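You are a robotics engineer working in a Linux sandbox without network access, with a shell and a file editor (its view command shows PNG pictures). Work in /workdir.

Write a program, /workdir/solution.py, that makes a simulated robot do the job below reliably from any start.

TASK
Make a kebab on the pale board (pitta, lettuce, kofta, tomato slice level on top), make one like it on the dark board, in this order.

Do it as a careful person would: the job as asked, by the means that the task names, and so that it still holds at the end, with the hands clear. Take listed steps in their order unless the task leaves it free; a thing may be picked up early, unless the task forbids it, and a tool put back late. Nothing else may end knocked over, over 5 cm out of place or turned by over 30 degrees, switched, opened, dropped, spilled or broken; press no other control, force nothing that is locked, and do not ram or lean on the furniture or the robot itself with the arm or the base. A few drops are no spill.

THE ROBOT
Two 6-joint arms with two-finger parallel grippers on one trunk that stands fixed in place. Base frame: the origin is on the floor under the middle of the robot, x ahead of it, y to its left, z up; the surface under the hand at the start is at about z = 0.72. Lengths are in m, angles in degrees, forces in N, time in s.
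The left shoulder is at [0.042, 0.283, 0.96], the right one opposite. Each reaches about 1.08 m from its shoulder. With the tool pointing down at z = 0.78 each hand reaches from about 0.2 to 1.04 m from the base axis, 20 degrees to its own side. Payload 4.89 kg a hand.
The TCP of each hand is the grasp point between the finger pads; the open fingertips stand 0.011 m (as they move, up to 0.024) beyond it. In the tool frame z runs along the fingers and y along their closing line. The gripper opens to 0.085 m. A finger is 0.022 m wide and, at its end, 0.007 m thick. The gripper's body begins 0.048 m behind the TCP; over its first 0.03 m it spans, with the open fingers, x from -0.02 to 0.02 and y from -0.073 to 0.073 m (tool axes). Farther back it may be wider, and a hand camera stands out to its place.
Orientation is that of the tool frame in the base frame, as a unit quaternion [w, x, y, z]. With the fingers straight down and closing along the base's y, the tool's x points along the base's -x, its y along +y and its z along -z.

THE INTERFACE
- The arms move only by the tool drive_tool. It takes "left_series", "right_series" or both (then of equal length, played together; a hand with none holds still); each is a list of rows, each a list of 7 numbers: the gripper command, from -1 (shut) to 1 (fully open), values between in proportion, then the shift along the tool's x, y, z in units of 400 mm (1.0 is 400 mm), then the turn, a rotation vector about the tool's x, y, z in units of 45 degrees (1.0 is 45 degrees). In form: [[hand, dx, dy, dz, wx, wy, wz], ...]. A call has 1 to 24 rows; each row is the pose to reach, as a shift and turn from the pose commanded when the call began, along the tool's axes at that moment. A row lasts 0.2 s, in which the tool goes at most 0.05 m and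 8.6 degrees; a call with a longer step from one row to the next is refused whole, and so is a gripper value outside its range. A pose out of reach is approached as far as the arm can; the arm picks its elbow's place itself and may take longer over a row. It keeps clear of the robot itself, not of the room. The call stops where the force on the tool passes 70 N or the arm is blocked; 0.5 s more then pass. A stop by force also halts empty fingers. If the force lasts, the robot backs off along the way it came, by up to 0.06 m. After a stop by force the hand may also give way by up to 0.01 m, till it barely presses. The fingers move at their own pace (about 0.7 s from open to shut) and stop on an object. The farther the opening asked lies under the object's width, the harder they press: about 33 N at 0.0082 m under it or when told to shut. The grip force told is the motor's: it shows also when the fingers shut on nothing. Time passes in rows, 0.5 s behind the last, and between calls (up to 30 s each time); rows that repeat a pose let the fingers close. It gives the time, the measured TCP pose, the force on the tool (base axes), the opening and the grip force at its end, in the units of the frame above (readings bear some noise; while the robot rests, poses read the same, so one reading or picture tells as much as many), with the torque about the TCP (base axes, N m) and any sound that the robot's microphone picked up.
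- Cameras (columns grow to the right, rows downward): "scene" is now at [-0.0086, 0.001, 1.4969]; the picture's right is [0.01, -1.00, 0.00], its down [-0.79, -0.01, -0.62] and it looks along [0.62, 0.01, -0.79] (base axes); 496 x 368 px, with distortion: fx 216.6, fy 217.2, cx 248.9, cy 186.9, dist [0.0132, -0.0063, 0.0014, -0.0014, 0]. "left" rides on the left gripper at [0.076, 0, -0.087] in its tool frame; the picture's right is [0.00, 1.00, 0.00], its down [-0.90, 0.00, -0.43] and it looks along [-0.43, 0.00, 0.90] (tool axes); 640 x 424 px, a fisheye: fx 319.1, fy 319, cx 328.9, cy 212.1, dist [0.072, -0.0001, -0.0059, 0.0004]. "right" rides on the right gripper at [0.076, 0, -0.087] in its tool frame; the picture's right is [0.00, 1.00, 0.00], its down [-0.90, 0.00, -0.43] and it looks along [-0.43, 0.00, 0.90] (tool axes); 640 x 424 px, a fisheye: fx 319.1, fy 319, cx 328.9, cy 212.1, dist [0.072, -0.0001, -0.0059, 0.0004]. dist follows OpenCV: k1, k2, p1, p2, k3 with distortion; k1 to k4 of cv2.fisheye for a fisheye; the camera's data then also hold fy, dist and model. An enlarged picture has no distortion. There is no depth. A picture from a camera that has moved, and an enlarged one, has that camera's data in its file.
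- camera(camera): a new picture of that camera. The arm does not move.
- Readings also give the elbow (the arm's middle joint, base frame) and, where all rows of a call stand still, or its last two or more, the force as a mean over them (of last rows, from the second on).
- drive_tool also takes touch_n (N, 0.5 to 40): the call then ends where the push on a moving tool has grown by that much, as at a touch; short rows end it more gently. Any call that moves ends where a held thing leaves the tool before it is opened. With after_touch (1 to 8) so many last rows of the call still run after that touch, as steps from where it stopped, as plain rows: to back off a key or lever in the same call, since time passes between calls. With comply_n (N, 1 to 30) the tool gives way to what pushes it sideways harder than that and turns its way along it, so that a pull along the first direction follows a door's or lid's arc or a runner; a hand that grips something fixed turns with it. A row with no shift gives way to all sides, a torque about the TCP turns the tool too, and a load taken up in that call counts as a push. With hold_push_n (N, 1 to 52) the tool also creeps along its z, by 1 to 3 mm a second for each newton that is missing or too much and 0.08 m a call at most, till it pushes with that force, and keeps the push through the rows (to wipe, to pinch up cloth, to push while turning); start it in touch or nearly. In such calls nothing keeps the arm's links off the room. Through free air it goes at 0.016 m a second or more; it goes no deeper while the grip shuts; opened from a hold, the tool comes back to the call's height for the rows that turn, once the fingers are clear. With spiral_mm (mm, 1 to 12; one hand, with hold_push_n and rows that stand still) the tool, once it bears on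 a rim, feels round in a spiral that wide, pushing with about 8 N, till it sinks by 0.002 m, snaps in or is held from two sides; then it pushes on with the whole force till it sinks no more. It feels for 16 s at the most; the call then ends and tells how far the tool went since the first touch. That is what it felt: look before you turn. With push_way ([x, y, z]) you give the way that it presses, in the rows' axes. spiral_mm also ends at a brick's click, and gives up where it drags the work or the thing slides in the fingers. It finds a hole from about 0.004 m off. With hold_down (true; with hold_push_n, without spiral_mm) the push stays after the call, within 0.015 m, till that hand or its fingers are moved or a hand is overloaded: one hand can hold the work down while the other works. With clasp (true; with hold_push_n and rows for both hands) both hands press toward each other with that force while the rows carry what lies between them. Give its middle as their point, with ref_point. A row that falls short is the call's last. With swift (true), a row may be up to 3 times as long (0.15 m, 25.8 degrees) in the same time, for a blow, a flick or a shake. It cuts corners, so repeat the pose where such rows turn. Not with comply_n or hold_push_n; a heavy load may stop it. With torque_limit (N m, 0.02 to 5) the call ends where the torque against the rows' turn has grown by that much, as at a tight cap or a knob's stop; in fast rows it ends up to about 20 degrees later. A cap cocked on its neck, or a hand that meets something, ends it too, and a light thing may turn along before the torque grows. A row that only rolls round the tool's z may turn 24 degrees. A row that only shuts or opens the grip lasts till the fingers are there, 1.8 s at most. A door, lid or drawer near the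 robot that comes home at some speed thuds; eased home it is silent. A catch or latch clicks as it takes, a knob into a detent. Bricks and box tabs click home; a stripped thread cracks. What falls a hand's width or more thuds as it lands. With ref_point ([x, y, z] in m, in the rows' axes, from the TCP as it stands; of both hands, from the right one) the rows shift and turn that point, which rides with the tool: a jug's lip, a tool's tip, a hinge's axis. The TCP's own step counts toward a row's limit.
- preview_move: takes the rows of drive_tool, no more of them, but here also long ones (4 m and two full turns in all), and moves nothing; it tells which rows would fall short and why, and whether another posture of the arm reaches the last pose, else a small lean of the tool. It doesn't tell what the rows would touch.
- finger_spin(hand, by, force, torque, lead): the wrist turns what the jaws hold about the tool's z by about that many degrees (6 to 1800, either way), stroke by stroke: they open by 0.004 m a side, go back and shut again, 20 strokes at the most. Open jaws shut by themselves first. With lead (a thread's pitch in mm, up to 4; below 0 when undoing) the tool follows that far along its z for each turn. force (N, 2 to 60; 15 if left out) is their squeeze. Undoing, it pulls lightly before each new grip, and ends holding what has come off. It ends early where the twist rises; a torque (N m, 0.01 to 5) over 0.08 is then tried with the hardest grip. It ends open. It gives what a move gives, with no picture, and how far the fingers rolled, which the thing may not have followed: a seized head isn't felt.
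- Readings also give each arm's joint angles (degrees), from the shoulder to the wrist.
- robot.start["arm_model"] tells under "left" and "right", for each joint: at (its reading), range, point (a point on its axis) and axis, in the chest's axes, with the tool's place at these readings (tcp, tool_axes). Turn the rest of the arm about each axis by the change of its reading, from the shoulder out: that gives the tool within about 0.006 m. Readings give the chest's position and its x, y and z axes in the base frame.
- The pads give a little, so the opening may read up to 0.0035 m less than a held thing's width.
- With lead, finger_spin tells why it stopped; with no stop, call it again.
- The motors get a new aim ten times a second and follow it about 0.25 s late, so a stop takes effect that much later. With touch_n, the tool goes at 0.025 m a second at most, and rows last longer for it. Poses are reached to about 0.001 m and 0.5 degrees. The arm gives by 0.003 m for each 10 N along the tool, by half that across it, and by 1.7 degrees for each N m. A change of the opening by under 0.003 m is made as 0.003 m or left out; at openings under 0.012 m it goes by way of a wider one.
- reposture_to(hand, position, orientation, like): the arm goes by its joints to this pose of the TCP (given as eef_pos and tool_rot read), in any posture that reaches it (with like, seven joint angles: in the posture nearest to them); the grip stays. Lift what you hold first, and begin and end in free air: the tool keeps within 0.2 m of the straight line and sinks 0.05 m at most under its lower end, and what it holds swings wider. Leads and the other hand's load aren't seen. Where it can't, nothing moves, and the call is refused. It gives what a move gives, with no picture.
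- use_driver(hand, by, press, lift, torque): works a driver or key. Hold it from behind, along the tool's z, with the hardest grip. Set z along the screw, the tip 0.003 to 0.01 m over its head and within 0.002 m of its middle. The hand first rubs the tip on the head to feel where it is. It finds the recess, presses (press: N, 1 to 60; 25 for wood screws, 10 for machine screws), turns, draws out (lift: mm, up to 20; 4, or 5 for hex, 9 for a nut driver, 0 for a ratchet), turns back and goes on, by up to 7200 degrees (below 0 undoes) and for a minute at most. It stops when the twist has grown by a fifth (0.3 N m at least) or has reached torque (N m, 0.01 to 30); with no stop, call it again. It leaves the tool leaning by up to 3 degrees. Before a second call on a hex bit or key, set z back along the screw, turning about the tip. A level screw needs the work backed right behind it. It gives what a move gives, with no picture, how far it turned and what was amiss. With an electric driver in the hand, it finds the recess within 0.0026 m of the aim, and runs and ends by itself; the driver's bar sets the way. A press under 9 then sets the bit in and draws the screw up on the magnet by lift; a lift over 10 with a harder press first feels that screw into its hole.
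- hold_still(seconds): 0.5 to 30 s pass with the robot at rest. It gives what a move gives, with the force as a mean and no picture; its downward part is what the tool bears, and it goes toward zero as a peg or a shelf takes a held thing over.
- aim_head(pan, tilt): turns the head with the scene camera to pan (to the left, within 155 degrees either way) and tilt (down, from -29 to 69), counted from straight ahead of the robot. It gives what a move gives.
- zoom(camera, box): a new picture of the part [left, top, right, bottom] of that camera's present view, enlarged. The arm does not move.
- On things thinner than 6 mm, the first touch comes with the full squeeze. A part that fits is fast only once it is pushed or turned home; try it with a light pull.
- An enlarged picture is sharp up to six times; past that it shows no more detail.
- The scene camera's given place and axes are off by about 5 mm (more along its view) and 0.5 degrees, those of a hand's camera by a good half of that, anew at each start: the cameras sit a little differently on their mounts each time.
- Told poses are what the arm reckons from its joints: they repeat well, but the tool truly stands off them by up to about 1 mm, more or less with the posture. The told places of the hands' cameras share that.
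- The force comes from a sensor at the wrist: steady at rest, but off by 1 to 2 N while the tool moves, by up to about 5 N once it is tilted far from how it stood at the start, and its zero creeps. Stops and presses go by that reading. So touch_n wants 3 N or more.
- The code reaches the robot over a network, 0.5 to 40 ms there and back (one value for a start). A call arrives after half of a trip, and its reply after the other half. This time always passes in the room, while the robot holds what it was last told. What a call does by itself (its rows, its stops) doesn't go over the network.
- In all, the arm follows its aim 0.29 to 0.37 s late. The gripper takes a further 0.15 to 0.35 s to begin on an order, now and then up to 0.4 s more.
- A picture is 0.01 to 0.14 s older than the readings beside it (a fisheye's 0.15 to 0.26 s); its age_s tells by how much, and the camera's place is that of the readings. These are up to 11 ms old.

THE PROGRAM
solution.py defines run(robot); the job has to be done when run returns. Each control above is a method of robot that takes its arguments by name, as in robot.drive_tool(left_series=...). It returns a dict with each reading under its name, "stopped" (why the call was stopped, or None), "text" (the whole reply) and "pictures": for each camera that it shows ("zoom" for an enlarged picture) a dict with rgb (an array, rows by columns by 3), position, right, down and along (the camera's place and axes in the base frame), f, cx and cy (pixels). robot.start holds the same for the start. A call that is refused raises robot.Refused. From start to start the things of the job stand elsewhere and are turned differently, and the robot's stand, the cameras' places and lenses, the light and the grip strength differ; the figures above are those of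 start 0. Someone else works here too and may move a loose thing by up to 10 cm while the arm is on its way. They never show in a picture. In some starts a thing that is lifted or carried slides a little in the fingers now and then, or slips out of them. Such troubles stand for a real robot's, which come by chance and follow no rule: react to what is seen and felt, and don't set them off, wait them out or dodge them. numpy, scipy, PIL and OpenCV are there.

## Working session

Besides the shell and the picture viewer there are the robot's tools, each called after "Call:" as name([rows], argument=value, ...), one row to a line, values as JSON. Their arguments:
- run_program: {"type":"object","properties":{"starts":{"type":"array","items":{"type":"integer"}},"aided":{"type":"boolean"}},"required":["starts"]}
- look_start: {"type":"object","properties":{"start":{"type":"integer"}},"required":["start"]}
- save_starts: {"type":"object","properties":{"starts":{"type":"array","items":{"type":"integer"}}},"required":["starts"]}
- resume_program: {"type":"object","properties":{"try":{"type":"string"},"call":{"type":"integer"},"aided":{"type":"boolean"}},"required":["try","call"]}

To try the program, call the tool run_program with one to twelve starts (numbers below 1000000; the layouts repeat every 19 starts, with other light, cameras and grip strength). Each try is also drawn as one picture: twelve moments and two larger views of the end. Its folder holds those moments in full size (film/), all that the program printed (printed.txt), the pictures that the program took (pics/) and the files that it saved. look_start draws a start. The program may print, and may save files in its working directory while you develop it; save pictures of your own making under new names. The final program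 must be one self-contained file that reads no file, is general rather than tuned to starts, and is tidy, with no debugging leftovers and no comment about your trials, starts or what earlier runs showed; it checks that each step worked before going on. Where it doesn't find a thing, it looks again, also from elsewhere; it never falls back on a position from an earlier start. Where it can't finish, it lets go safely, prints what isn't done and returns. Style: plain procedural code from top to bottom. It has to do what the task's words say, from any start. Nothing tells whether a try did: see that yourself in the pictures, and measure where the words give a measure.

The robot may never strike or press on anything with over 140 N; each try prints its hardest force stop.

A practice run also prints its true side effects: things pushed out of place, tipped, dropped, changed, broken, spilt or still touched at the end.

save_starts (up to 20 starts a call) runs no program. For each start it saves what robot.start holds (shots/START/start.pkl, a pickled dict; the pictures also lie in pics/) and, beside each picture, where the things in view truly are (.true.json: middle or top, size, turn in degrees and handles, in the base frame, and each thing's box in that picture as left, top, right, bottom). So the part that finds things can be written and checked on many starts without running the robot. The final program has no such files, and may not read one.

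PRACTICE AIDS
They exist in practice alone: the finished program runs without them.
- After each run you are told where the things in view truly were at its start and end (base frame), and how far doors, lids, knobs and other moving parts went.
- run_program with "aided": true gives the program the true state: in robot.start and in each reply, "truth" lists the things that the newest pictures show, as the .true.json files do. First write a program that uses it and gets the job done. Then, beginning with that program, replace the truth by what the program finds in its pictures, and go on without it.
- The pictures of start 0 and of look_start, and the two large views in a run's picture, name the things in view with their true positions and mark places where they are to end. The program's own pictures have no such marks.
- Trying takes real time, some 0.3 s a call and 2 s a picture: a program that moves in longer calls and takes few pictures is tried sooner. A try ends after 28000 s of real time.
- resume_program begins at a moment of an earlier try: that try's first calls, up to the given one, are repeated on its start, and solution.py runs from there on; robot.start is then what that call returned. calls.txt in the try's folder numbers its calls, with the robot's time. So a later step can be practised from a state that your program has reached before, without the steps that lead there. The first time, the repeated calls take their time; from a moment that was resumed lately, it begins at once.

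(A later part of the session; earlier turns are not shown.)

View /tmp/a.png

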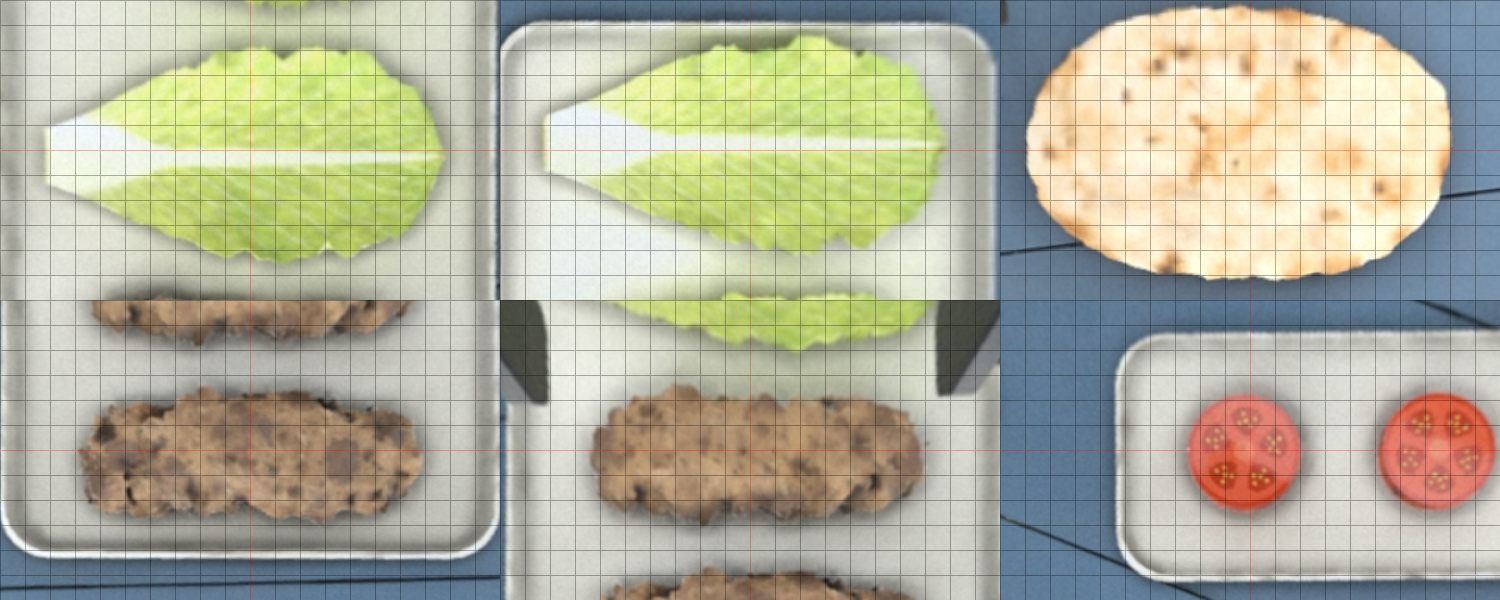

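```bash
cd /workdir; ls; ls dev runs; cat dev/lib.py; cat dev/mk.sh; cat dev/outl.py
```

```text
dev
pics
runs
shots
solution.py
start0
dev:
colours.py
e1.py
e2.py
e3.py
e4.py
e5.py
e6.py
e7.py
e8.py
fing.py
lib.py
mk.sh
mont.py
outl.py

runs:
002_start0
003_start0
004_start0
005_start0
006_start0
007_start0
008_start0
009_start0
011_start22
import numpy as np, cv2, json, pickle
from scipy.spatial.transform import Rotation as Rot, Slerp

S = {}
def quat2R(q): return Rot.from_quat([q[1], q[2], q[3], q[0]]).as_matrix()
def R2quat(R):
    q = Rot.from_matrix(R).as_quat(); return [float(q[3]), float(q[0]), float(q[1]), float(q[2])]
DOWN = np.diag([-1., 1., -1.])
def Rz(a): return Rot.from_euler('z', a, degrees=True).as_matrix()
def Ry(a): return Rot.from_euler('y', a, degrees=True).as_matrix()
def Rx(a): return Rot.from_euler('x', a, degrees=True).as_matrix()
def init(robot):
    S['robot'] = robot; S['last'] = robot.start; S['model'] = robot.start.get('arm_model')
    for h in ('left', 'right'):
        S[h] = dict(p=np.array(robot.start[h + '_eef_pos']), R=quat2R(robot.start[h + '_tool_rot']), w=robot.start[h+'_width'])
        if S[h]['w']>0.08: S[h]['w']=0.085
def meas(h):
    r = S['last']; return np.array(r[h + '_eef_pos']), quat2R(r[h + '_tool_rot'])
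def g(w): return float(np.clip(w / 0.085 * 2 - 1, -1, 1))
def info(h, tag=''):
    r = S['last']
    print(tag, 't', r['t'], h, 'p', r[h+'_eef_pos'], 'cmd', np.round(S[h]['p'],4), 'F', r[h+'_force'], 'M', r[h+'_moment'], 'w', r[h+'_width'], 'gf', r[h+'_grip_force'], 'J', r[h+'_joint angles'], 'stop', r['stopped'])
def path(h, pts, step=0.045, astep=8, hold=0, **kw):
    """pts: list of (p,R,w)"""
    s = S[h]; poses = []
    p0, R0, w0 = s['p'], s['R'], s['w']
    for p, R, w in pts:
        p = p0 if p is None else np.array(p, float); R = R0 if R is None else R; w = w0 if w is None else w
        rv = Rot.from_matrix(R0.T @ R).as_rotvec()
        n = max(1, int(np.ceil(max(np.linalg.norm(p - p0) / step, np.degrees(np.linalg.norm(rv)) / astep))))
        for i in range(1, n + 1):
            poses.append((p0 + (p - p0) * i / n, R0 @ Rot.from_rotvec(rv * i / n).as_matrix(), w))
        p0, R0, w0 = p, R, w
    poses += [poses[-1]] * hold
    for k in range(0, len(poses), 24):
        ch = poses[k:k + 24]
        rows = [[g(w)] + [float(v) for v in s['R'].T @ (p - s['p']) / 0.4] + [float(v) for v in np.degrees(Rot.from_matrix(s['R'].T @ R).as_rotvec()) / 45] for p, R, w in ch]
        r = S['robot'].drive_tool(**{h + '_series': rows}, **kw); S['last'] = r
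        s['p'], s['R'], s['w'] = ch[-1]
        if r['stopped']:
            s['p'], s['R'] = meas(h); break
    return r
def move(h, p=None, R=None, w=None, **kw): return path(h, [(p, R, w)], **kw)
def pic(c):
    r = S['robot'].camera(camera=c); S['truth'] = r.get('truth'); return r['pictures'][c]
def zoom(c, box):
    r = S['robot'].zoom(camera=c, box=[int(b) for b in box]); S['truth'] = r.get('truth'); return r['pictures']['zoom']
def project(P, X):
    X = np.atleast_2d(np.array(X, float)) - P['position']
    x, y, z = X @ P['right'], X @ P['down'], X @ P['along']
    fy = P.get('fy', P['f']); d = P.get('dist')
    if P.get('model') == 'fisheye':
        r = np.hypot(x, y) + 1e-12; th = np.arctan2(r, z); t2 = th * th
        k = th * (1 + t2 * (d[0] + t2 * (d[1] + t2 * (d[2] + t2 * d[3])))) / r
        u, v = x * k, y * k
    else:
        u, v = x / z, y / z
        if d is not None:
            r2 = u * u + v * v; k = 1 + r2 * (d[0] + r2 * (d[1] + r2 * d[4]))
            u, v = u * k + 2 * d[2] * u * v + d[3] * (r2 + 2 * u * u), v * k + d[2] * (r2 + 2 * v * v) + 2 * d[3] * u * v
    return np.stack([P['cx'] + P['f'] * u, P['cy'] + fy * v], -1)
def zoom_at(c, X, half, P):
    u, v = project(P, X)[0]; H, W = P['rgb'].shape[:2]
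    hw, hh = half, half * H / W
    u = np.clip(u, hw, W - hw); v = np.clip(v, hh, H - hh)
    return zoom(c, [u - hw, v - hh, u + hw, v + hh])
def truth(name, T=None):
    T = T or S.get('truth') or S['robot'].start['truth']
    if isinstance(T, dict): T = T.get('things', T)
    return [t for t in T if name in t['name']]
def tip(w):
    s = np.sin(np.radians(41)) - (0.085 - w) / 2 / 0.0572
    return 0.011 + 0.0572 * (np.sqrt(1 - s * s) - np.cos(np.radians(41))) * 0.013 / 0.0138
def show(name, T=None):
    for t in truth(name, T or S.get('truth')): print('   ', {k:v for k,v in t.items() if k!='box'})
def sideR(az, phi, sign=1):
    """tool z points along azimuth az, phi below the horizontal; closing line in the vertical plane"""
    z = Rz(az) @ np.array([np.cos(np.radians(phi)), 0, -np.sin(np.radians(phi))])
    x = sign * Rz(az) @ np.array([0, 1., 0])
    return np.stack([x, np.cross(z, x), z], 1)
JI = [0, 1, 3, 4, 5, 6]
def fk(h, q):
    m = S['model'][h]; R = np.eye(3); t = np.zeros(3); pts = []; axs = []
    for k, j in enumerate(JI):
        a = np.array(m['axis'][j]); a = a / np.linalg.norm(a); c = np.array(m['point'][j])
        pts.append(R @ c + t); axs.append(R @ a)
        Rj = Rot.from_rotvec(a * np.radians(q[k] - m['at'][j])).as_matrix()
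        t = R @ (c - Rj @ c) + t; R = R @ Rj
    ch = np.array([0, 0, 0.96])
    return R @ np.array(m['tcp']) + t + ch, R @ np.array(m['tool_axes']).T, np.array(pts) + ch, np.array(axs)
def ik(h, p, R, q):
    q = np.array(q, float)
    for it in range(60):
        p0, R0, pts, axs = fk(h, q)
        e = np.r_[p - p0, 0.3 * Rot.from_matrix(R @ R0.T).as_rotvec()]
        if np.linalg.norm(e) < 2e-4: return q
        J = np.vstack([np.cross(axs, p0 - pts).T, 0.3 * axs.T])
        d = np.degrees(J.T @ np.linalg.solve(J @ J.T + 1e-4 * np.eye(6), e))
        q += d * min(1, 20 / np.abs(d).max())
    return None
def preview(h, pts):
    s = S[h]
    rows = [[g(s['w'])] + [float(v) for v in s['R'].T @ (np.array(p) - s['p']) / 0.4] + [float(v) for v in np.degrees(Rot.from_matrix(s['R'].T @ R).as_rotvec()) / 45] for p, R in pts]
    return S['robot'].preview_move(**{h + '_series': rows})
#!/bin/bash
cat /workdir/dev/lib.py "$1" > /workdir/solution.py
exec(open('/workdir/dev/lib.py').read())
def load(f):
    P=json.load(open(f[:-4]+'.json')); P={k:(np.array(v) if isinstance(v,list) else v) for k,v in P.items()}; P['rgb']=cv2.imread(f)[:,:,::-1].copy(); return P
def ortho(P,c,yaw,z,hl=.1,hw=.06,px=.0004):
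    a,b=np.meshgrid(np.arange(-hl,hl,px),np.arange(-hw,hw,px))
    X=np.c_[np.c_[a.ravel(),b.ravel()]@Rz(yaw)[:2,:2].T+c,np.full(a.size,z)]
    uv=project(P,X).astype(np.float32).reshape(*a.shape,2)
    im=cv2.remap(P['rgb'][:,:,::-1].copy(),uv[...,0],uv[...,1],cv2.INTER_LINEAR)
    g=im.copy()
    for k in range(0,im.shape[1],25): cv2.line(g,(k,0),(k,999),(0,0,0) if k!=250 else (0,0,255),1)
    for k in range(0,im.shape[0],25): cv2.line(g,(0,k),(999,k),(0,0,0) if k!=150 else (0,0,255),1)
    return cv2.addWeighted(im,.7,g,.3,0)
d='/workdir/runs/'
ims=[ortho(load(d+'002_start0/pics/006_right.png'),[.555,-.323],91,.733),ortho(load(d+'007_start0/pics/006_right.png'),[.653,-.321],91,.733),
ortho(load(d+'002_start0/pics/004_left.png'),[.524,.403],97,.751),
ortho(load(d+'002_start0/pics/008_right.png'),[.401,-.33],91,.734),ortho(load(d+'002_start0/pics/008_right.png'),[.473,-.331],91,.734),ortho(load(d+'002_start0/pics/011_right.png'),[.709,-.109],68,.731)]
cv2.imwrite('/tmp/a.png',np.vstack([np.hstack(ims[:3]),np.hstack(ims[3:])]))
```

```bash
cd /workdir; cat dev/e6.py; echo ------; cat dev/e5.py; echo -----; cat dev/fing.py; cat dev/mont.py; cat dev/colours.py
```

```text
def st(tag,h='left'):
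    r=S['last']; print(tag,'p',r[h+'_eef_pos'],'F',r[h+'_force'],'w',r[h+'_width'],'gf',r[h+'_grip_force'],(r['stopped'] or '')[:70])
def pit():
    t=[a for a in truth('pitta') if a['centre'][0]<0.75][0]; print('    ',t['centre'],t['corners'],t['top_z']); return t
def tcp(low,R,w):
    up=R[:,1]*np.sign(R[2,1]); return low+up*w/2-R[:,2]*tip(w)
def run(robot):
    init(robot); h='left'
    Ps=robot.start['pictures']['scene']
    move('right', [0.33, -0.05, 0.95], Rz(60)@DOWN)
    move('right', [0.38, -0.0, 0.86], Rz(35)@Ry(-35)@DOWN); info('right'); P=pic('right')
    def look(tag,X): st(tag); zoom_at('right',X,110,P); return pit()
    c=np.array([0.524,0.403,0.751]); az=-83; phi=50
    u=Rz(az)@[1,0,0]; Z=np.array([0,0,1.])
    R=sideR(az,phi,-1); w=0.034
    edge=c-u*0.084
    low=edge+u*0.010-Z*0.016
    move(h,tcp(low,R,w)-u*0.03+Z*0.1,sideR(az,89.9,-1),w)
    move(h,tcp(low,R,w)-u*0.02,R); move(h,tcp(low,R,w),step=0.01); look('in',edge)
    low=low+Z*0.012
    move(h,tcp(low,R,0.014),w=0.014,hold=3); look('half',edge)
    move(h,tcp(low,R,0.008),w=0.008,hold=3); look('shut',edge)
    path(h,[(tcp(low+u*0.15*(1-np.cos(a))*0.9+Z*0.15*np.sin(a),R,0.002),R,None) for a in np.radians([15,30,45,60,75])]+[(tcp(c+Z*0.19,R,0.002),R,None)],step=0.03)
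    look('hang',c+Z*0.1)
    b=np.array([0.622,0.167,0.738]); az=-87; u=Rz(az)@[1,0,0]; R=sideR(az,phi,-1)
    far=b+u*0.08
    move(h,tcp(far+Z*0.2,R,0.002),R,step=0.03); look('over',b+Z*0.08)
    L=0.152
    path(h,[(tcp(far-u*L*np.cos(a)+Z*(0.006+L*np.sin(a)),R,0.002),R,None) for a in np.radians([90,75,60])],step=0.02); look('60',b+Z*0.08)
    path(h,[(tcp(far-u*L*np.cos(a)+Z*(0.006+L*np.sin(a)),R,0.002),R,None) for a in np.radians([45,30,15,0])],step=0.02); look('0',b)
    low=far-u*L+Z*0.006
    move(h,tcp(low,R,0.02),w=0.02,hold=3); look('open',b)
    move(h,tcp(low-u*0.025+Z*0.005,R,0.02),step=0.01); move(h,tcp(low-u*0.025+Z*0.08,R,0.02)); t=look('clear',b)
    # top pinch, one finger off the end
    c=np.array(t['centre']); R=sideR(az,90,-1); w=0.04
    X=c-u*0.083+u*0.017
    move(h,X+Z*0.06,R,w); move(h,X+Z*0.01,touch_n=3,step=0.005); look('press',b)
    move(h,w=0.005,hold=4,hold_push_n=3); look('pinch',b)
    S[h]['p'],_=meas(h)
    move(h,S[h]['p']+Z*0.06+u*0.01,step=0.02); look('lift',b)
    move(h,S[h]['p']-Z*0.058-u*0.01,step=0.02); move(h,w=0.04,hold=3); move(h,S[h]['p']+Z*0.06); t=look('down',b)
    # top pinch in the middle
    c=np.array(t['centre']); R=sideR(az+90,90,1); w=0.06
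    move(h,c+Z*0.07,R,w); move(h,c+Z*0.01,touch_n=3,step=0.005); look('press',b)
    move(h,w=0.012,hold=4,hold_push_n=3); look('pinch',b)
    S[h]['p'],_=meas(h)
    move(h,S[h]['p']+Z*0.08,step=0.02); look('lift',b)
    move(h,S[h]['p']-Z*0.078,step=0.02); move(h,w=0.07,hold=3); move(h,S[h]['p']+Z*0.06); t=look('down',b)
------

def st(tag):
    r=S['last']; h='right'; print(tag,'p',r[h+'_eef_pos'],'F',r[h+'_force'],'w',r[h+'_width'],'gf',r[h+'_grip_force'],(r['stopped'] or '')[:70])
def run(robot):
    init(robot); h='right'
    move('left', [0.485, 0.3, 0.9], Rz(-90)@DOWN)
    move('left', [0.485, 0.25, 0.81], Rz(-90)@Ry(-50)@DOWN); P=pic('left')
    def look(n): zoom_at('left',[0.485,-0.055,0.76],55,P); show(n)
    R=Rz(91)@DOWN
    c=np.array([0.6535,-0.321-0.028,0])
    move(h,c+[0,0,0.82],R,0.078); pic(h)
    move(h,c+[0,0,0.76]); move(h,c+[0,0,0.73],touch_n=3,step=0.004); st('touch'); print(tip(0.078))
    pic(h)
    z0=0.7255
    for w in (0.074,0.070,0.066,0.062,0.058,0.054):
        move(h,c+[0,0,z0+tip(w)],w=w,hold=3); st(w)
        if S['last']['right_grip_force']>6: break
    pic(h); show('lettuce')
    move(h,c+[0,0,0.82]); st('lift'); pic(h); show('lettuce')
    b=np.array([0.485,-0.055,0]); R2=Rz(168-90+91-1-180+90+2)@DOWN
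    R2=Rz(-12)@DOWN; ax=Rz(-12)@[1,0,0]
    move(h,b-ax*0.028+[0,0,0.82],R2); look('lettuce')
    move(h,b-ax*0.028+[0,0,z0+0.0145+tip(w)]); st('down'); look('lettuce')
    move(h,w=0.078,hold=3); move(h,b+[0,0,0.83]); look('lettuce')
    c=np.array([0.473,-0.331,0])
    move(h,c+[0,0,0.83],R,0.062)
    move(h,c+[0,0,0.728+tip(0.062)]); st('kofta'); pic(h)
    for w in (0.052,0.048,0.045,0.042,0.039,0.036,0.033,0.03):
        move(h,c+[0,0,0.728+tip(w)],w=w,hold=3); st(w)
        if S['last']['right_grip_force']>4: break
    pic(h); move(h,c+[0,0,0.83]); st('lift'); pic(h); show('kofta')
    move(h,b+[0,0,0.83],R2); look('kofta')
    move(h,b+[0,0,0.728+0.019+tip(w)]); st('down'); look('kofta')
    move(h,w=0.055,hold=3); move(h,b+[0,0,0.83]); look('kofta'); show('lettuce')
    c=np.array([0.709,-0.109,0])
    move(h,c+[0,0,0.83],Rz(68)@DOWN,0.06)
    move(h,c+[0,0,0.76]); move(h,c+[0,0,0.735],touch_n=3,step=0.004); st('touch'); print(tip(0.06)); pic(h)
    for w in (0.052,0.048,0.045,0.042,0.039,0.036,0.033,0.03):
        move(h,c+[0,0,0.726+tip(w)],w=w,hold=3); st(w)
        if S['last']['right_grip_force']>4: break
    pic(h); move(h,c+[0,0,0.83]); st('lift'); pic(h); show('tomato s')
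    move(h,b+[0,0,0.83],R2); look('tomato s')
    move(h,b+[0,0,0.726+0.038+tip(w)]); st('down'); look('tomato s')
    move(h,w=0.06,hold=3); move(h,b+[0,0,0.83]); look('tomato s'); pic(h)
-----
exec(open('/workdir/dev/lib.py').read())
ims=[]
for i in (0,1,7,12,14,20):
    s=pickle.load(open(f'/workdir/shots/{i}/start.pkl','rb'))
    for h in ('left','right'):
        P=s['pictures'][h]; p=np.array(s[h+'_eef_pos']); R=quat2R(s[h+'_tool_rot'])
        print(i,h,P['cx'],P['cy'],P['fy'],P['dist'],(R.T@(P['position']-p)).round(4),(R.T@P['along']).round(3))
        im=cv2.resize(P['rgb'][240:370,140:510,::-1],None,fx=1.7,fy=1.7,interpolation=cv2.INTER_CUBIC)
        for sg in (-1,1):
            for x in (-.011,.011):
                for y in (.0425,.0495):
                    for z in (.011,-.0265):
                        u,v=project(P,p+R@[x,sg*y,z])[0]
                        cv2.circle(im,(int((u-140+.5)*1.7),int((v-240+.5)*1.7)),1,(0,0,255),-1)
        ims.append(im)
cv2.imwrite('/tmp/a.png',np.vstack([np.hstack(ims[i:i+3]) for i in range(0,12,3)]))
import sys, cv2, numpy as np, os
out=sys.argv[1]; cols=int(sys.argv[2]); W=int(sys.argv[3]); fs=sys.argv[4:]
ims=[]
for f in fs:
    im=cv2.imread(f); H=int(W*0.7); s=min(W/im.shape[1],H/im.shape[0])
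    im=cv2.resize(im,None,fx=s,fy=s,interpolation=cv2.INTER_AREA if s<1 else cv2.INTER_CUBIC)[:H,:W]
    c=np.zeros((H,W,3),np.uint8); c[:im.shape[0],:im.shape[1]]=im
    p=f.split('/'); lab=(p[-3] if len(p)>2 else '')+' '+os.path.basename(f)[:-4]
    cv2.putText(c,lab,(3,14),0,0.45,(0,255,255),1); ims.append(c)
while len(ims)%cols: ims.append(ims[0]*0)
cv2.imwrite(out,np.vstack([np.hstack(ims[i:i+cols]) for i in range(0,len(ims),cols)]))
exec(open('/workdir/dev/lib.py').read())
import glob, collections
D=collections.defaultdict(list)
rng=np.random.default_rng(0)
for d in sorted(glob.glob('/workdir/shots/*')):
    s=pickle.load(open(d+'/start.pkl','rb'))
    T=json.load(open(d+'/pics/000_scene.true.json'))['things']
    for cam,P in s['pictures'].items():
        im=cv2.GaussianBlur(P['rgb'],(0,0),0.8).astype(float); H,W=im.shape[:2]
        def samp(X):
            uv=project(P,X); ok=(uv[:,0]>2)&(uv[:,0]<W-3)&(uv[:,1]>2)&(uv[:,1]<(H-3 if cam=='scene' else 255))&((X-P['position'])@P['along']>0.05)
            uv=uv[ok].round().astype(int); return im[uv[:,1],uv[:,0]]
        tb=samp(np.c_[rng.uniform(.35,1,3000),rng.uniform(-.5,.5,3000),np.full(3000,.72)])
        tb=tb[(tb[:,2]>1.12*tb[:,0])&(tb[:,2]>1.03*tb[:,1])]; ref=np.median(tb,0)
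        D['ref_'+cam].append(ref)
        D['table'].append(tb[:200]/ref)
        for t in T:
            c=np.array(t['centre']); n=t['name']
            if 'trivet' in n: continue
            l=rng.uniform(-1,1,(200,2))
            if 'board' in n: l*=[.09,.055]; z=.738; yaw=t['yaw']
            elif 'tray' in n: l=l*[.003,.14]+[.088,0]; z=.725; yaw=t['yaw']
            elif 'dish' in n: l=l*[.07,.004]+[0,.036]; z=.725; yaw=t['yaw']
            elif 'leaf' in n: l=l*[.025,.008]+[-.015,.02]; z=.732; yaw=t['yaw']
            elif 'pitta' in n: l*=.03; z=.755; yaw=0
            elif 'kofta' in n: l*=[.01,.035]; z=.74; yaw=0
            else: l*=.008; z=.733; yaw=0
            X=np.c_[l@Rz(yaw)[:2,:2].T+c[:2],np.full(200,z)]
            v=samp(X)
            if len(v)>100: D[n].append(v/ref)
for k,v in D.items():
    if k.startswith('ref'):
        v=np.array(v); print(k,v.min(0),v.max(0),'r/g',np.percentile(v[:,0]/v[:,1],[0,50,100]).round(2),'b/g',np.percentile(v[:,2]/v[:,1],[0,50,100]).round(2)); continue
    f=lambda a:np.c_[np.log(a[:,0]/a[:,1]),np.log(a[:,2]/a[:,1]),np.log(a[:,1])]
    m=np.array([np.median(f(a),0) for a in v]); al=f(np.vstack(v))
    print(f'{k:22s}',len(v),' '.join(nm+str(np.percentile(m[:,i],[3,50,97]).round(2)) for i,nm in enumerate(('rg','bg','L'))),'| px',' '.join(str(np.percentile(al[:,i],[5,95]).round(2)) for i in range(3)))
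```

View /workdir/start0/pics/000_scene.png

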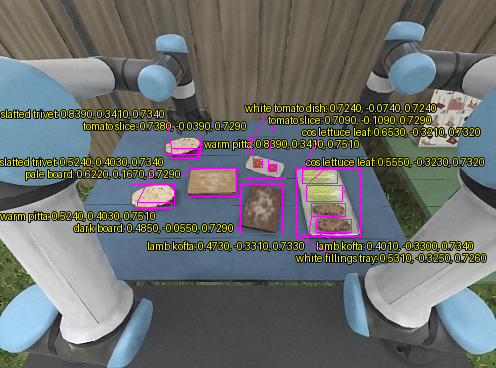

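```bash
cd /workdir; ls runs/002_start0/pics runs/007_start0/pics runs/009_start0/pics | grep png | tr '\n' ' '; cat dev/e2.py | head -40; cat shots/0/pics/000_scene.true.json | head -c 3500
```

```text
000_left.png 000_right.png 000_scene.png 001_zoom.png 002_zoom.png 004_left.png 006_right.png 008_right.png 011_right.png 015_right.png 016_zoom.png 017_zoom.png 022_left.png 023_zoom.png 000_left.png 000_right.png 000_scene.png 004_left.png 006_right.png 010_right.png 014_right.png 017_right.png 019_zoom.png 021_zoom.png 025_zoom.png 029_right.png 040_right.png 042_right.png 045_zoom.png 047_zoom.png 050_zoom.png 055_right.png 064_right.png 066_right.png 068_zoom.png 070_zoom.png 074_zoom.png 075_right.png 029_right.png 030_zoom.png 038_zoom.png 041_zoom.png 042_left.png 049_zoom.png 051_zoom.png 052_left.png 060_zoom.png 062_zoom.png 063_left.png 070_zoom.png 073_zoom.png 074_left.png 076_zoom.png 080_zoom.png 
def show(name):
    for t in truth(name, S['last'].get('truth') or S.get('truth')): print('   ', {k:v for k,v in t.items() if k!='box'})
def run(robot):
    init(robot)
    # side view of leaves from the stem end
    move('right', [0.6, -0.5, 0.9], Rz(90)@DOWN)
    R = Rz(90) @ Ry(-55) @ DOWN
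    move('right', [0.6, -0.47, 0.79], R); info('right'); P=pic('right')
    zoom_at('right', [0.555,-0.323,0.732], 70, P)
    zoom_at('right', [0.653,-0.323,0.732], 70, P)
    zoom_at('right', [0.473,-0.323,0.732], 70, P)
    move('right', [0.6, -0.45, 0.9], DOWN)
    R = Ry(55) @ Rz(180) @ DOWN
    move('right', [0.75, -0.32, 0.9], Rz(90)@DOWN)
    move('right', [0.75, -0.32, 0.9], Rz(179)@DOWN); info('right')
    move('right', [0.74, -0.32, 0.79], Rz(179)@Ry(-50)@DOWN); info('right'); P=pic('right')
    zoom_at('right', [0.653,-0.323,0.732], 120, P)
    move('right', [0.75, -0.32, 0.9], Rz(179)@DOWN)
    move('right', [0.653, -0.321, 0.85], Rz(91)@DOWN); info('right'); P=pic('right')
    # tip offset
    move('right', [0.653, -0.321, 0.76]); P=pic('right')
    move('right', [0.653, -0.321, 0.725], touch_n=4); info('right'); P=pic('right'); show('lettuce')
    p,_=meas('right'); move('right', p+[0,0,0.004]); info('right')
    for w in (0.08,0.076,0.072,0.066,0.06):
        move('right', w=w, hold=2); info('right', w); pic('right')
        if S['last']['right_grip_force']>5: break
    show('lettuce')
    move('right', [0.653, -0.321, 0.82]); info('right'); pic('right'); P=pic('scene'); zoom_at('scene',[0.653,-0.321,0.8],40,P); print(truth('lettuce'))
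{"time_s": 0.0, "things": [{"name": "warm pitta", "centre": [0.524, 0.403, 0.751], "corners": [[0.537, 0.487, 0.75], [0.48, 0.467, 0.751], [0.505, 0.323, 0.75], [0.57, 0.34, 0.751]], "top_z": 0.755, "box": [131, 184, 174, 207]}, {"name": "warm pitta", "centre": [0.839, 0.341, 0.751], "corners": [[0.852, 0.418, 0.751], [0.781, 0.393, 0.751], [0.826, 0.264, 0.751], [0.886, 0.269, 0.751]], "top_z": 0.755, "box": [165, 137, 200, 154]}, {"name": "cos lettuce leaf", "centre": [0.555, -0.323, 0.732], "size": [0.157, 0.082, 0.016], "yaw": -89.0, "tilt": 0, "foot_top_z": [0.724, 0.74], "box": [306, 185, 342, 201]}, {"name": "cos lettuce leaf", "centre": [0.653, -0.321, 0.732], "size": [0.157, 0.084, 0.015], "yaw": -89.0, "tilt": 2, "foot_top_z": [0.722, 0.741], "box": [302, 169, 337, 183]}, {"name": "lamb kofta", "centre": [0.401, -0.33, 0.734], "corners": [[0.416, -0.272, 0.734], [0.38, -0.279, 0.729], [0.384, -0.39, 0.729], [0.423, -0.377, 0.729]], "top_z": 0.744, "box": [316, 219, 351, 232]}, {"name": "lamb kofta", "centre": [0.473, -0.331, 0.733], "corners": [[0.478, -0.264, 0.729], [0.458, -0.272, 0.733], [0.457, -0.387, 0.729], [0.493, -0.385, 0.73]], "top_z": 0.743, "box": [311, 203, 345, 216]}, {"name": "tomato slice", "centre": [0.738, -0.039, 0.729], "corners": [[0.736, -0.016, 0.729], [0.716, -0.041, 0.729], [0.74, -0.061, 0.729], [0.76, -0.036, 0.729]], "top_z": 0.733, "box": [253, 159, 262, 167]}, {"name": "tomato slice", "centre": [0.709, -0.109, 0.729], "corners": [[0.725, -0.093, 0.729], [0.693, -0.093, 0.729], [0.694, -0.125, 0.729], [0.725, -0.125, 0.729]], "top_z": 0.733, "box": [268, 164, 276, 171]}, {"name": "pale board", "centre": [0.622, 0.167, 0.729], "size": [0.21, 0.14, 0.018], "yaw": -87.0, "tilt": 0, "foot_top_z": [0.72, 0.738], "box": [187, 168, 236,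 196]}, {"name": "dark board", "centre": [0.485, -0.055, 0.729], "size": [0.21, 0.14, 0.018], "yaw": 168.0, "tilt": 0, "foot_top_z": [0.72, 0.738], "box": [240, 184, 282, 233]}, {"name": "white fillings tray", "centre": [0.531, -0.325, 0.726], "size": [0.2, 0.34, 0.012], "yaw": -89.0, "tilt": 0, "foot_top_z": [0.72, 0.732], "box": [296, 168, 360, 236]}, {"name": "slatted trivet", "centre": [0.524, 0.403, 0.734], "size": [0.13, 0.08, 0.028], "yaw": -83.0, "tilt": 0, "foot_top_z": [0.72, 0.748], "box": [137, 202, 171, 208]}, {"name": "slatted trivet", "centre": [0.839, 0.341, 0.734], "size": [0.13, 0.08, 0.028], "yaw": -71.0, "tilt": 0, "foot_top_z": [0.72, 0.748], "box": [171, 148, 198, 158]}, {"name": "white tomato dish", "centre": [0.724, -0.074, 0.724], "size": [0.18, 0.1, 0.008], "yaw": -112.0, "tilt": 0, "foot_top_z": [0.72, 0.728], "box": [245, 155, 285, 178]}]}
```

```bash
cd /workdir; python dev/mont.py /tmp/a.png 4 480 $(ls runs/002_start0/pics/*.png | head -16)
```

```text
(no output)
```

View /tmp/a.png

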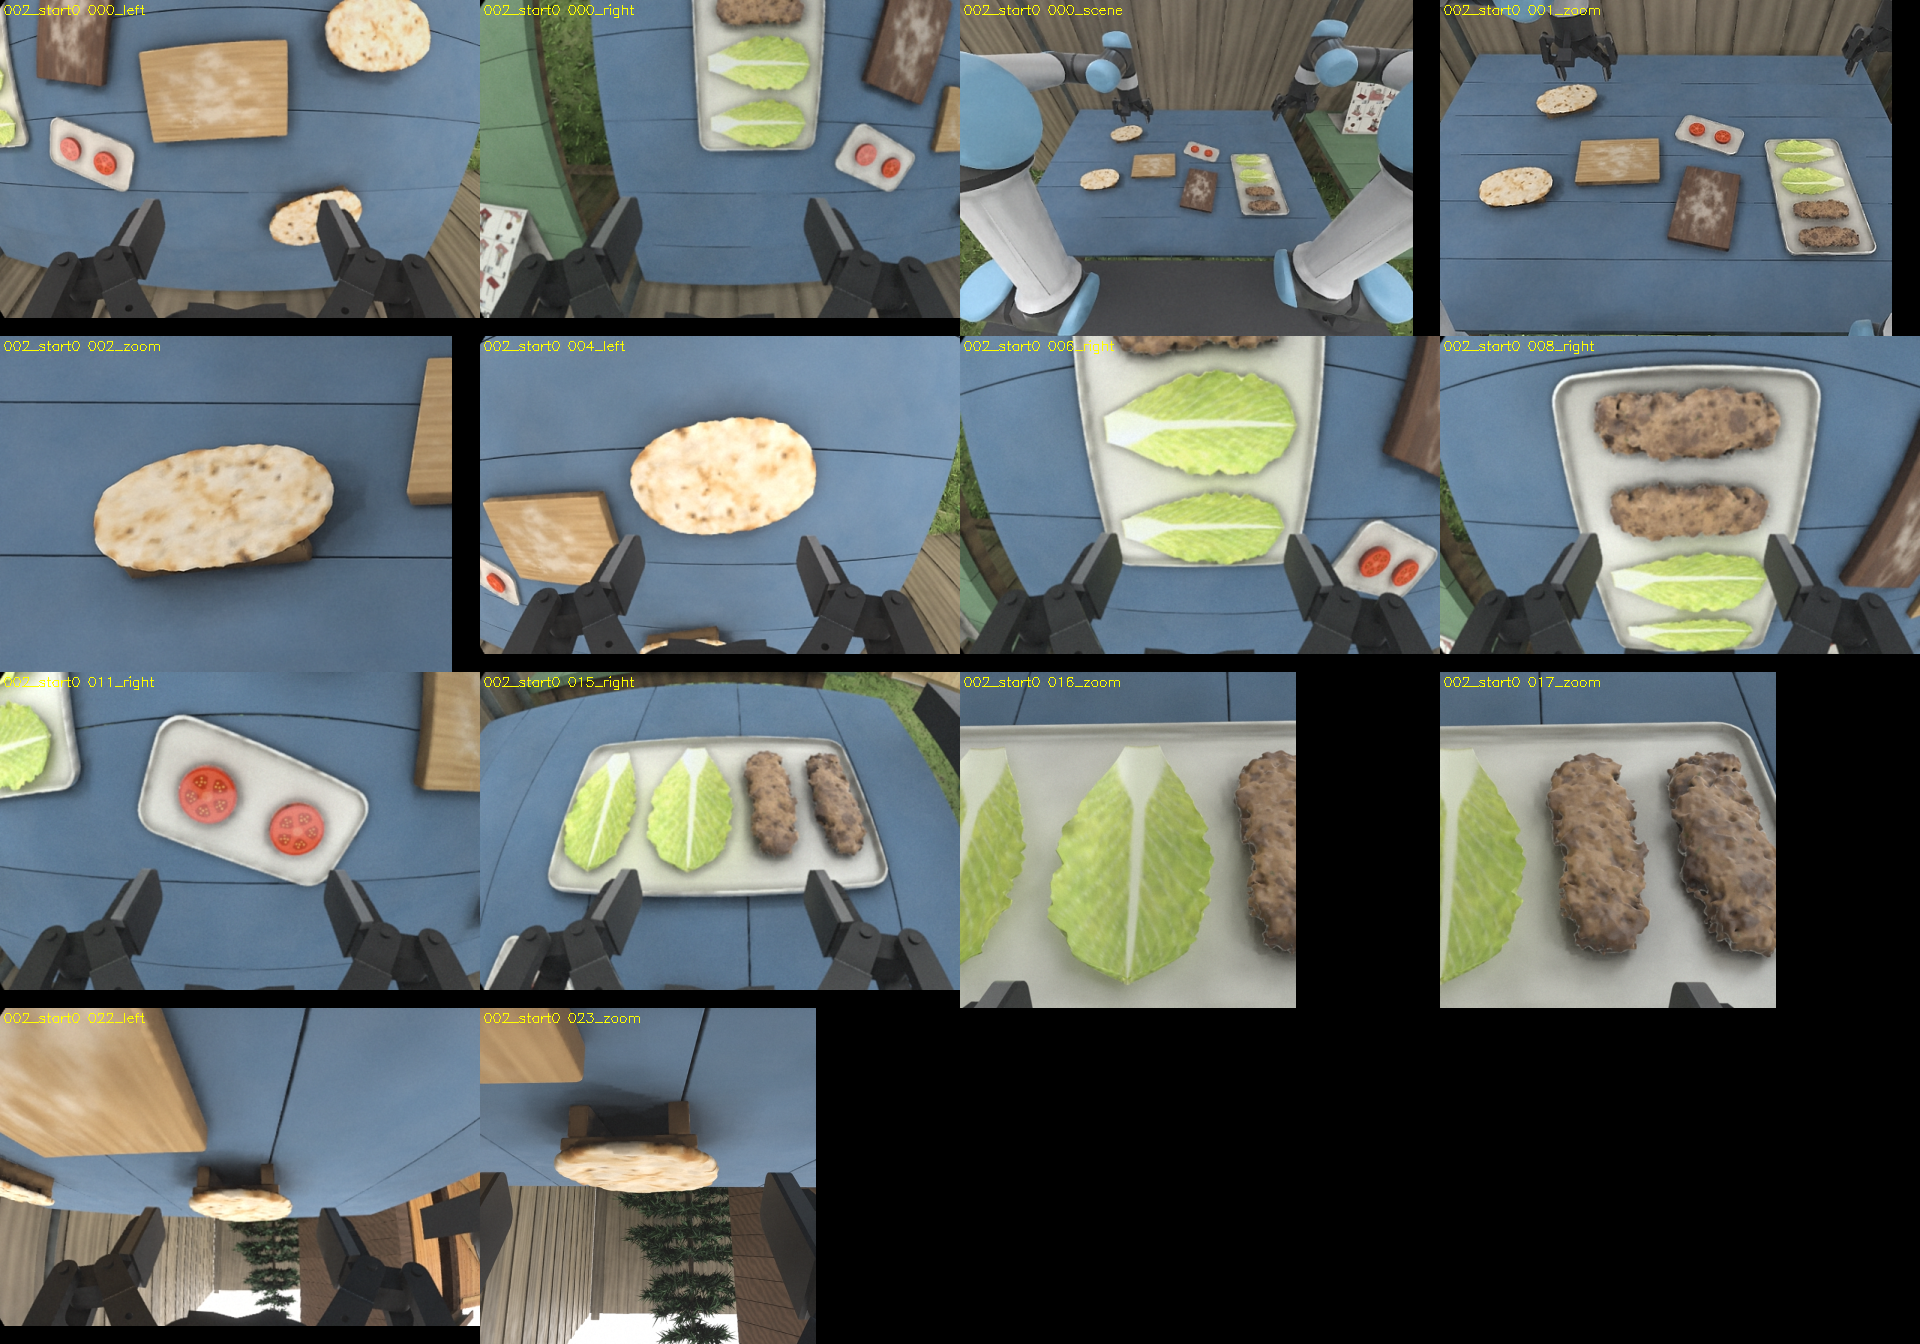

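```bash
cd /workdir; python dev/mont.py /tmp/a.png 5 400 $(ls runs/007_start0/pics/*.png | tail -20); python dev/mont.py /tmp/b.png 5 400 $(ls runs/009_start0/pics/*.png | head -8) $(ls runs/011_start22/pics/*.png | head -12)
```

```text
(no output)
```

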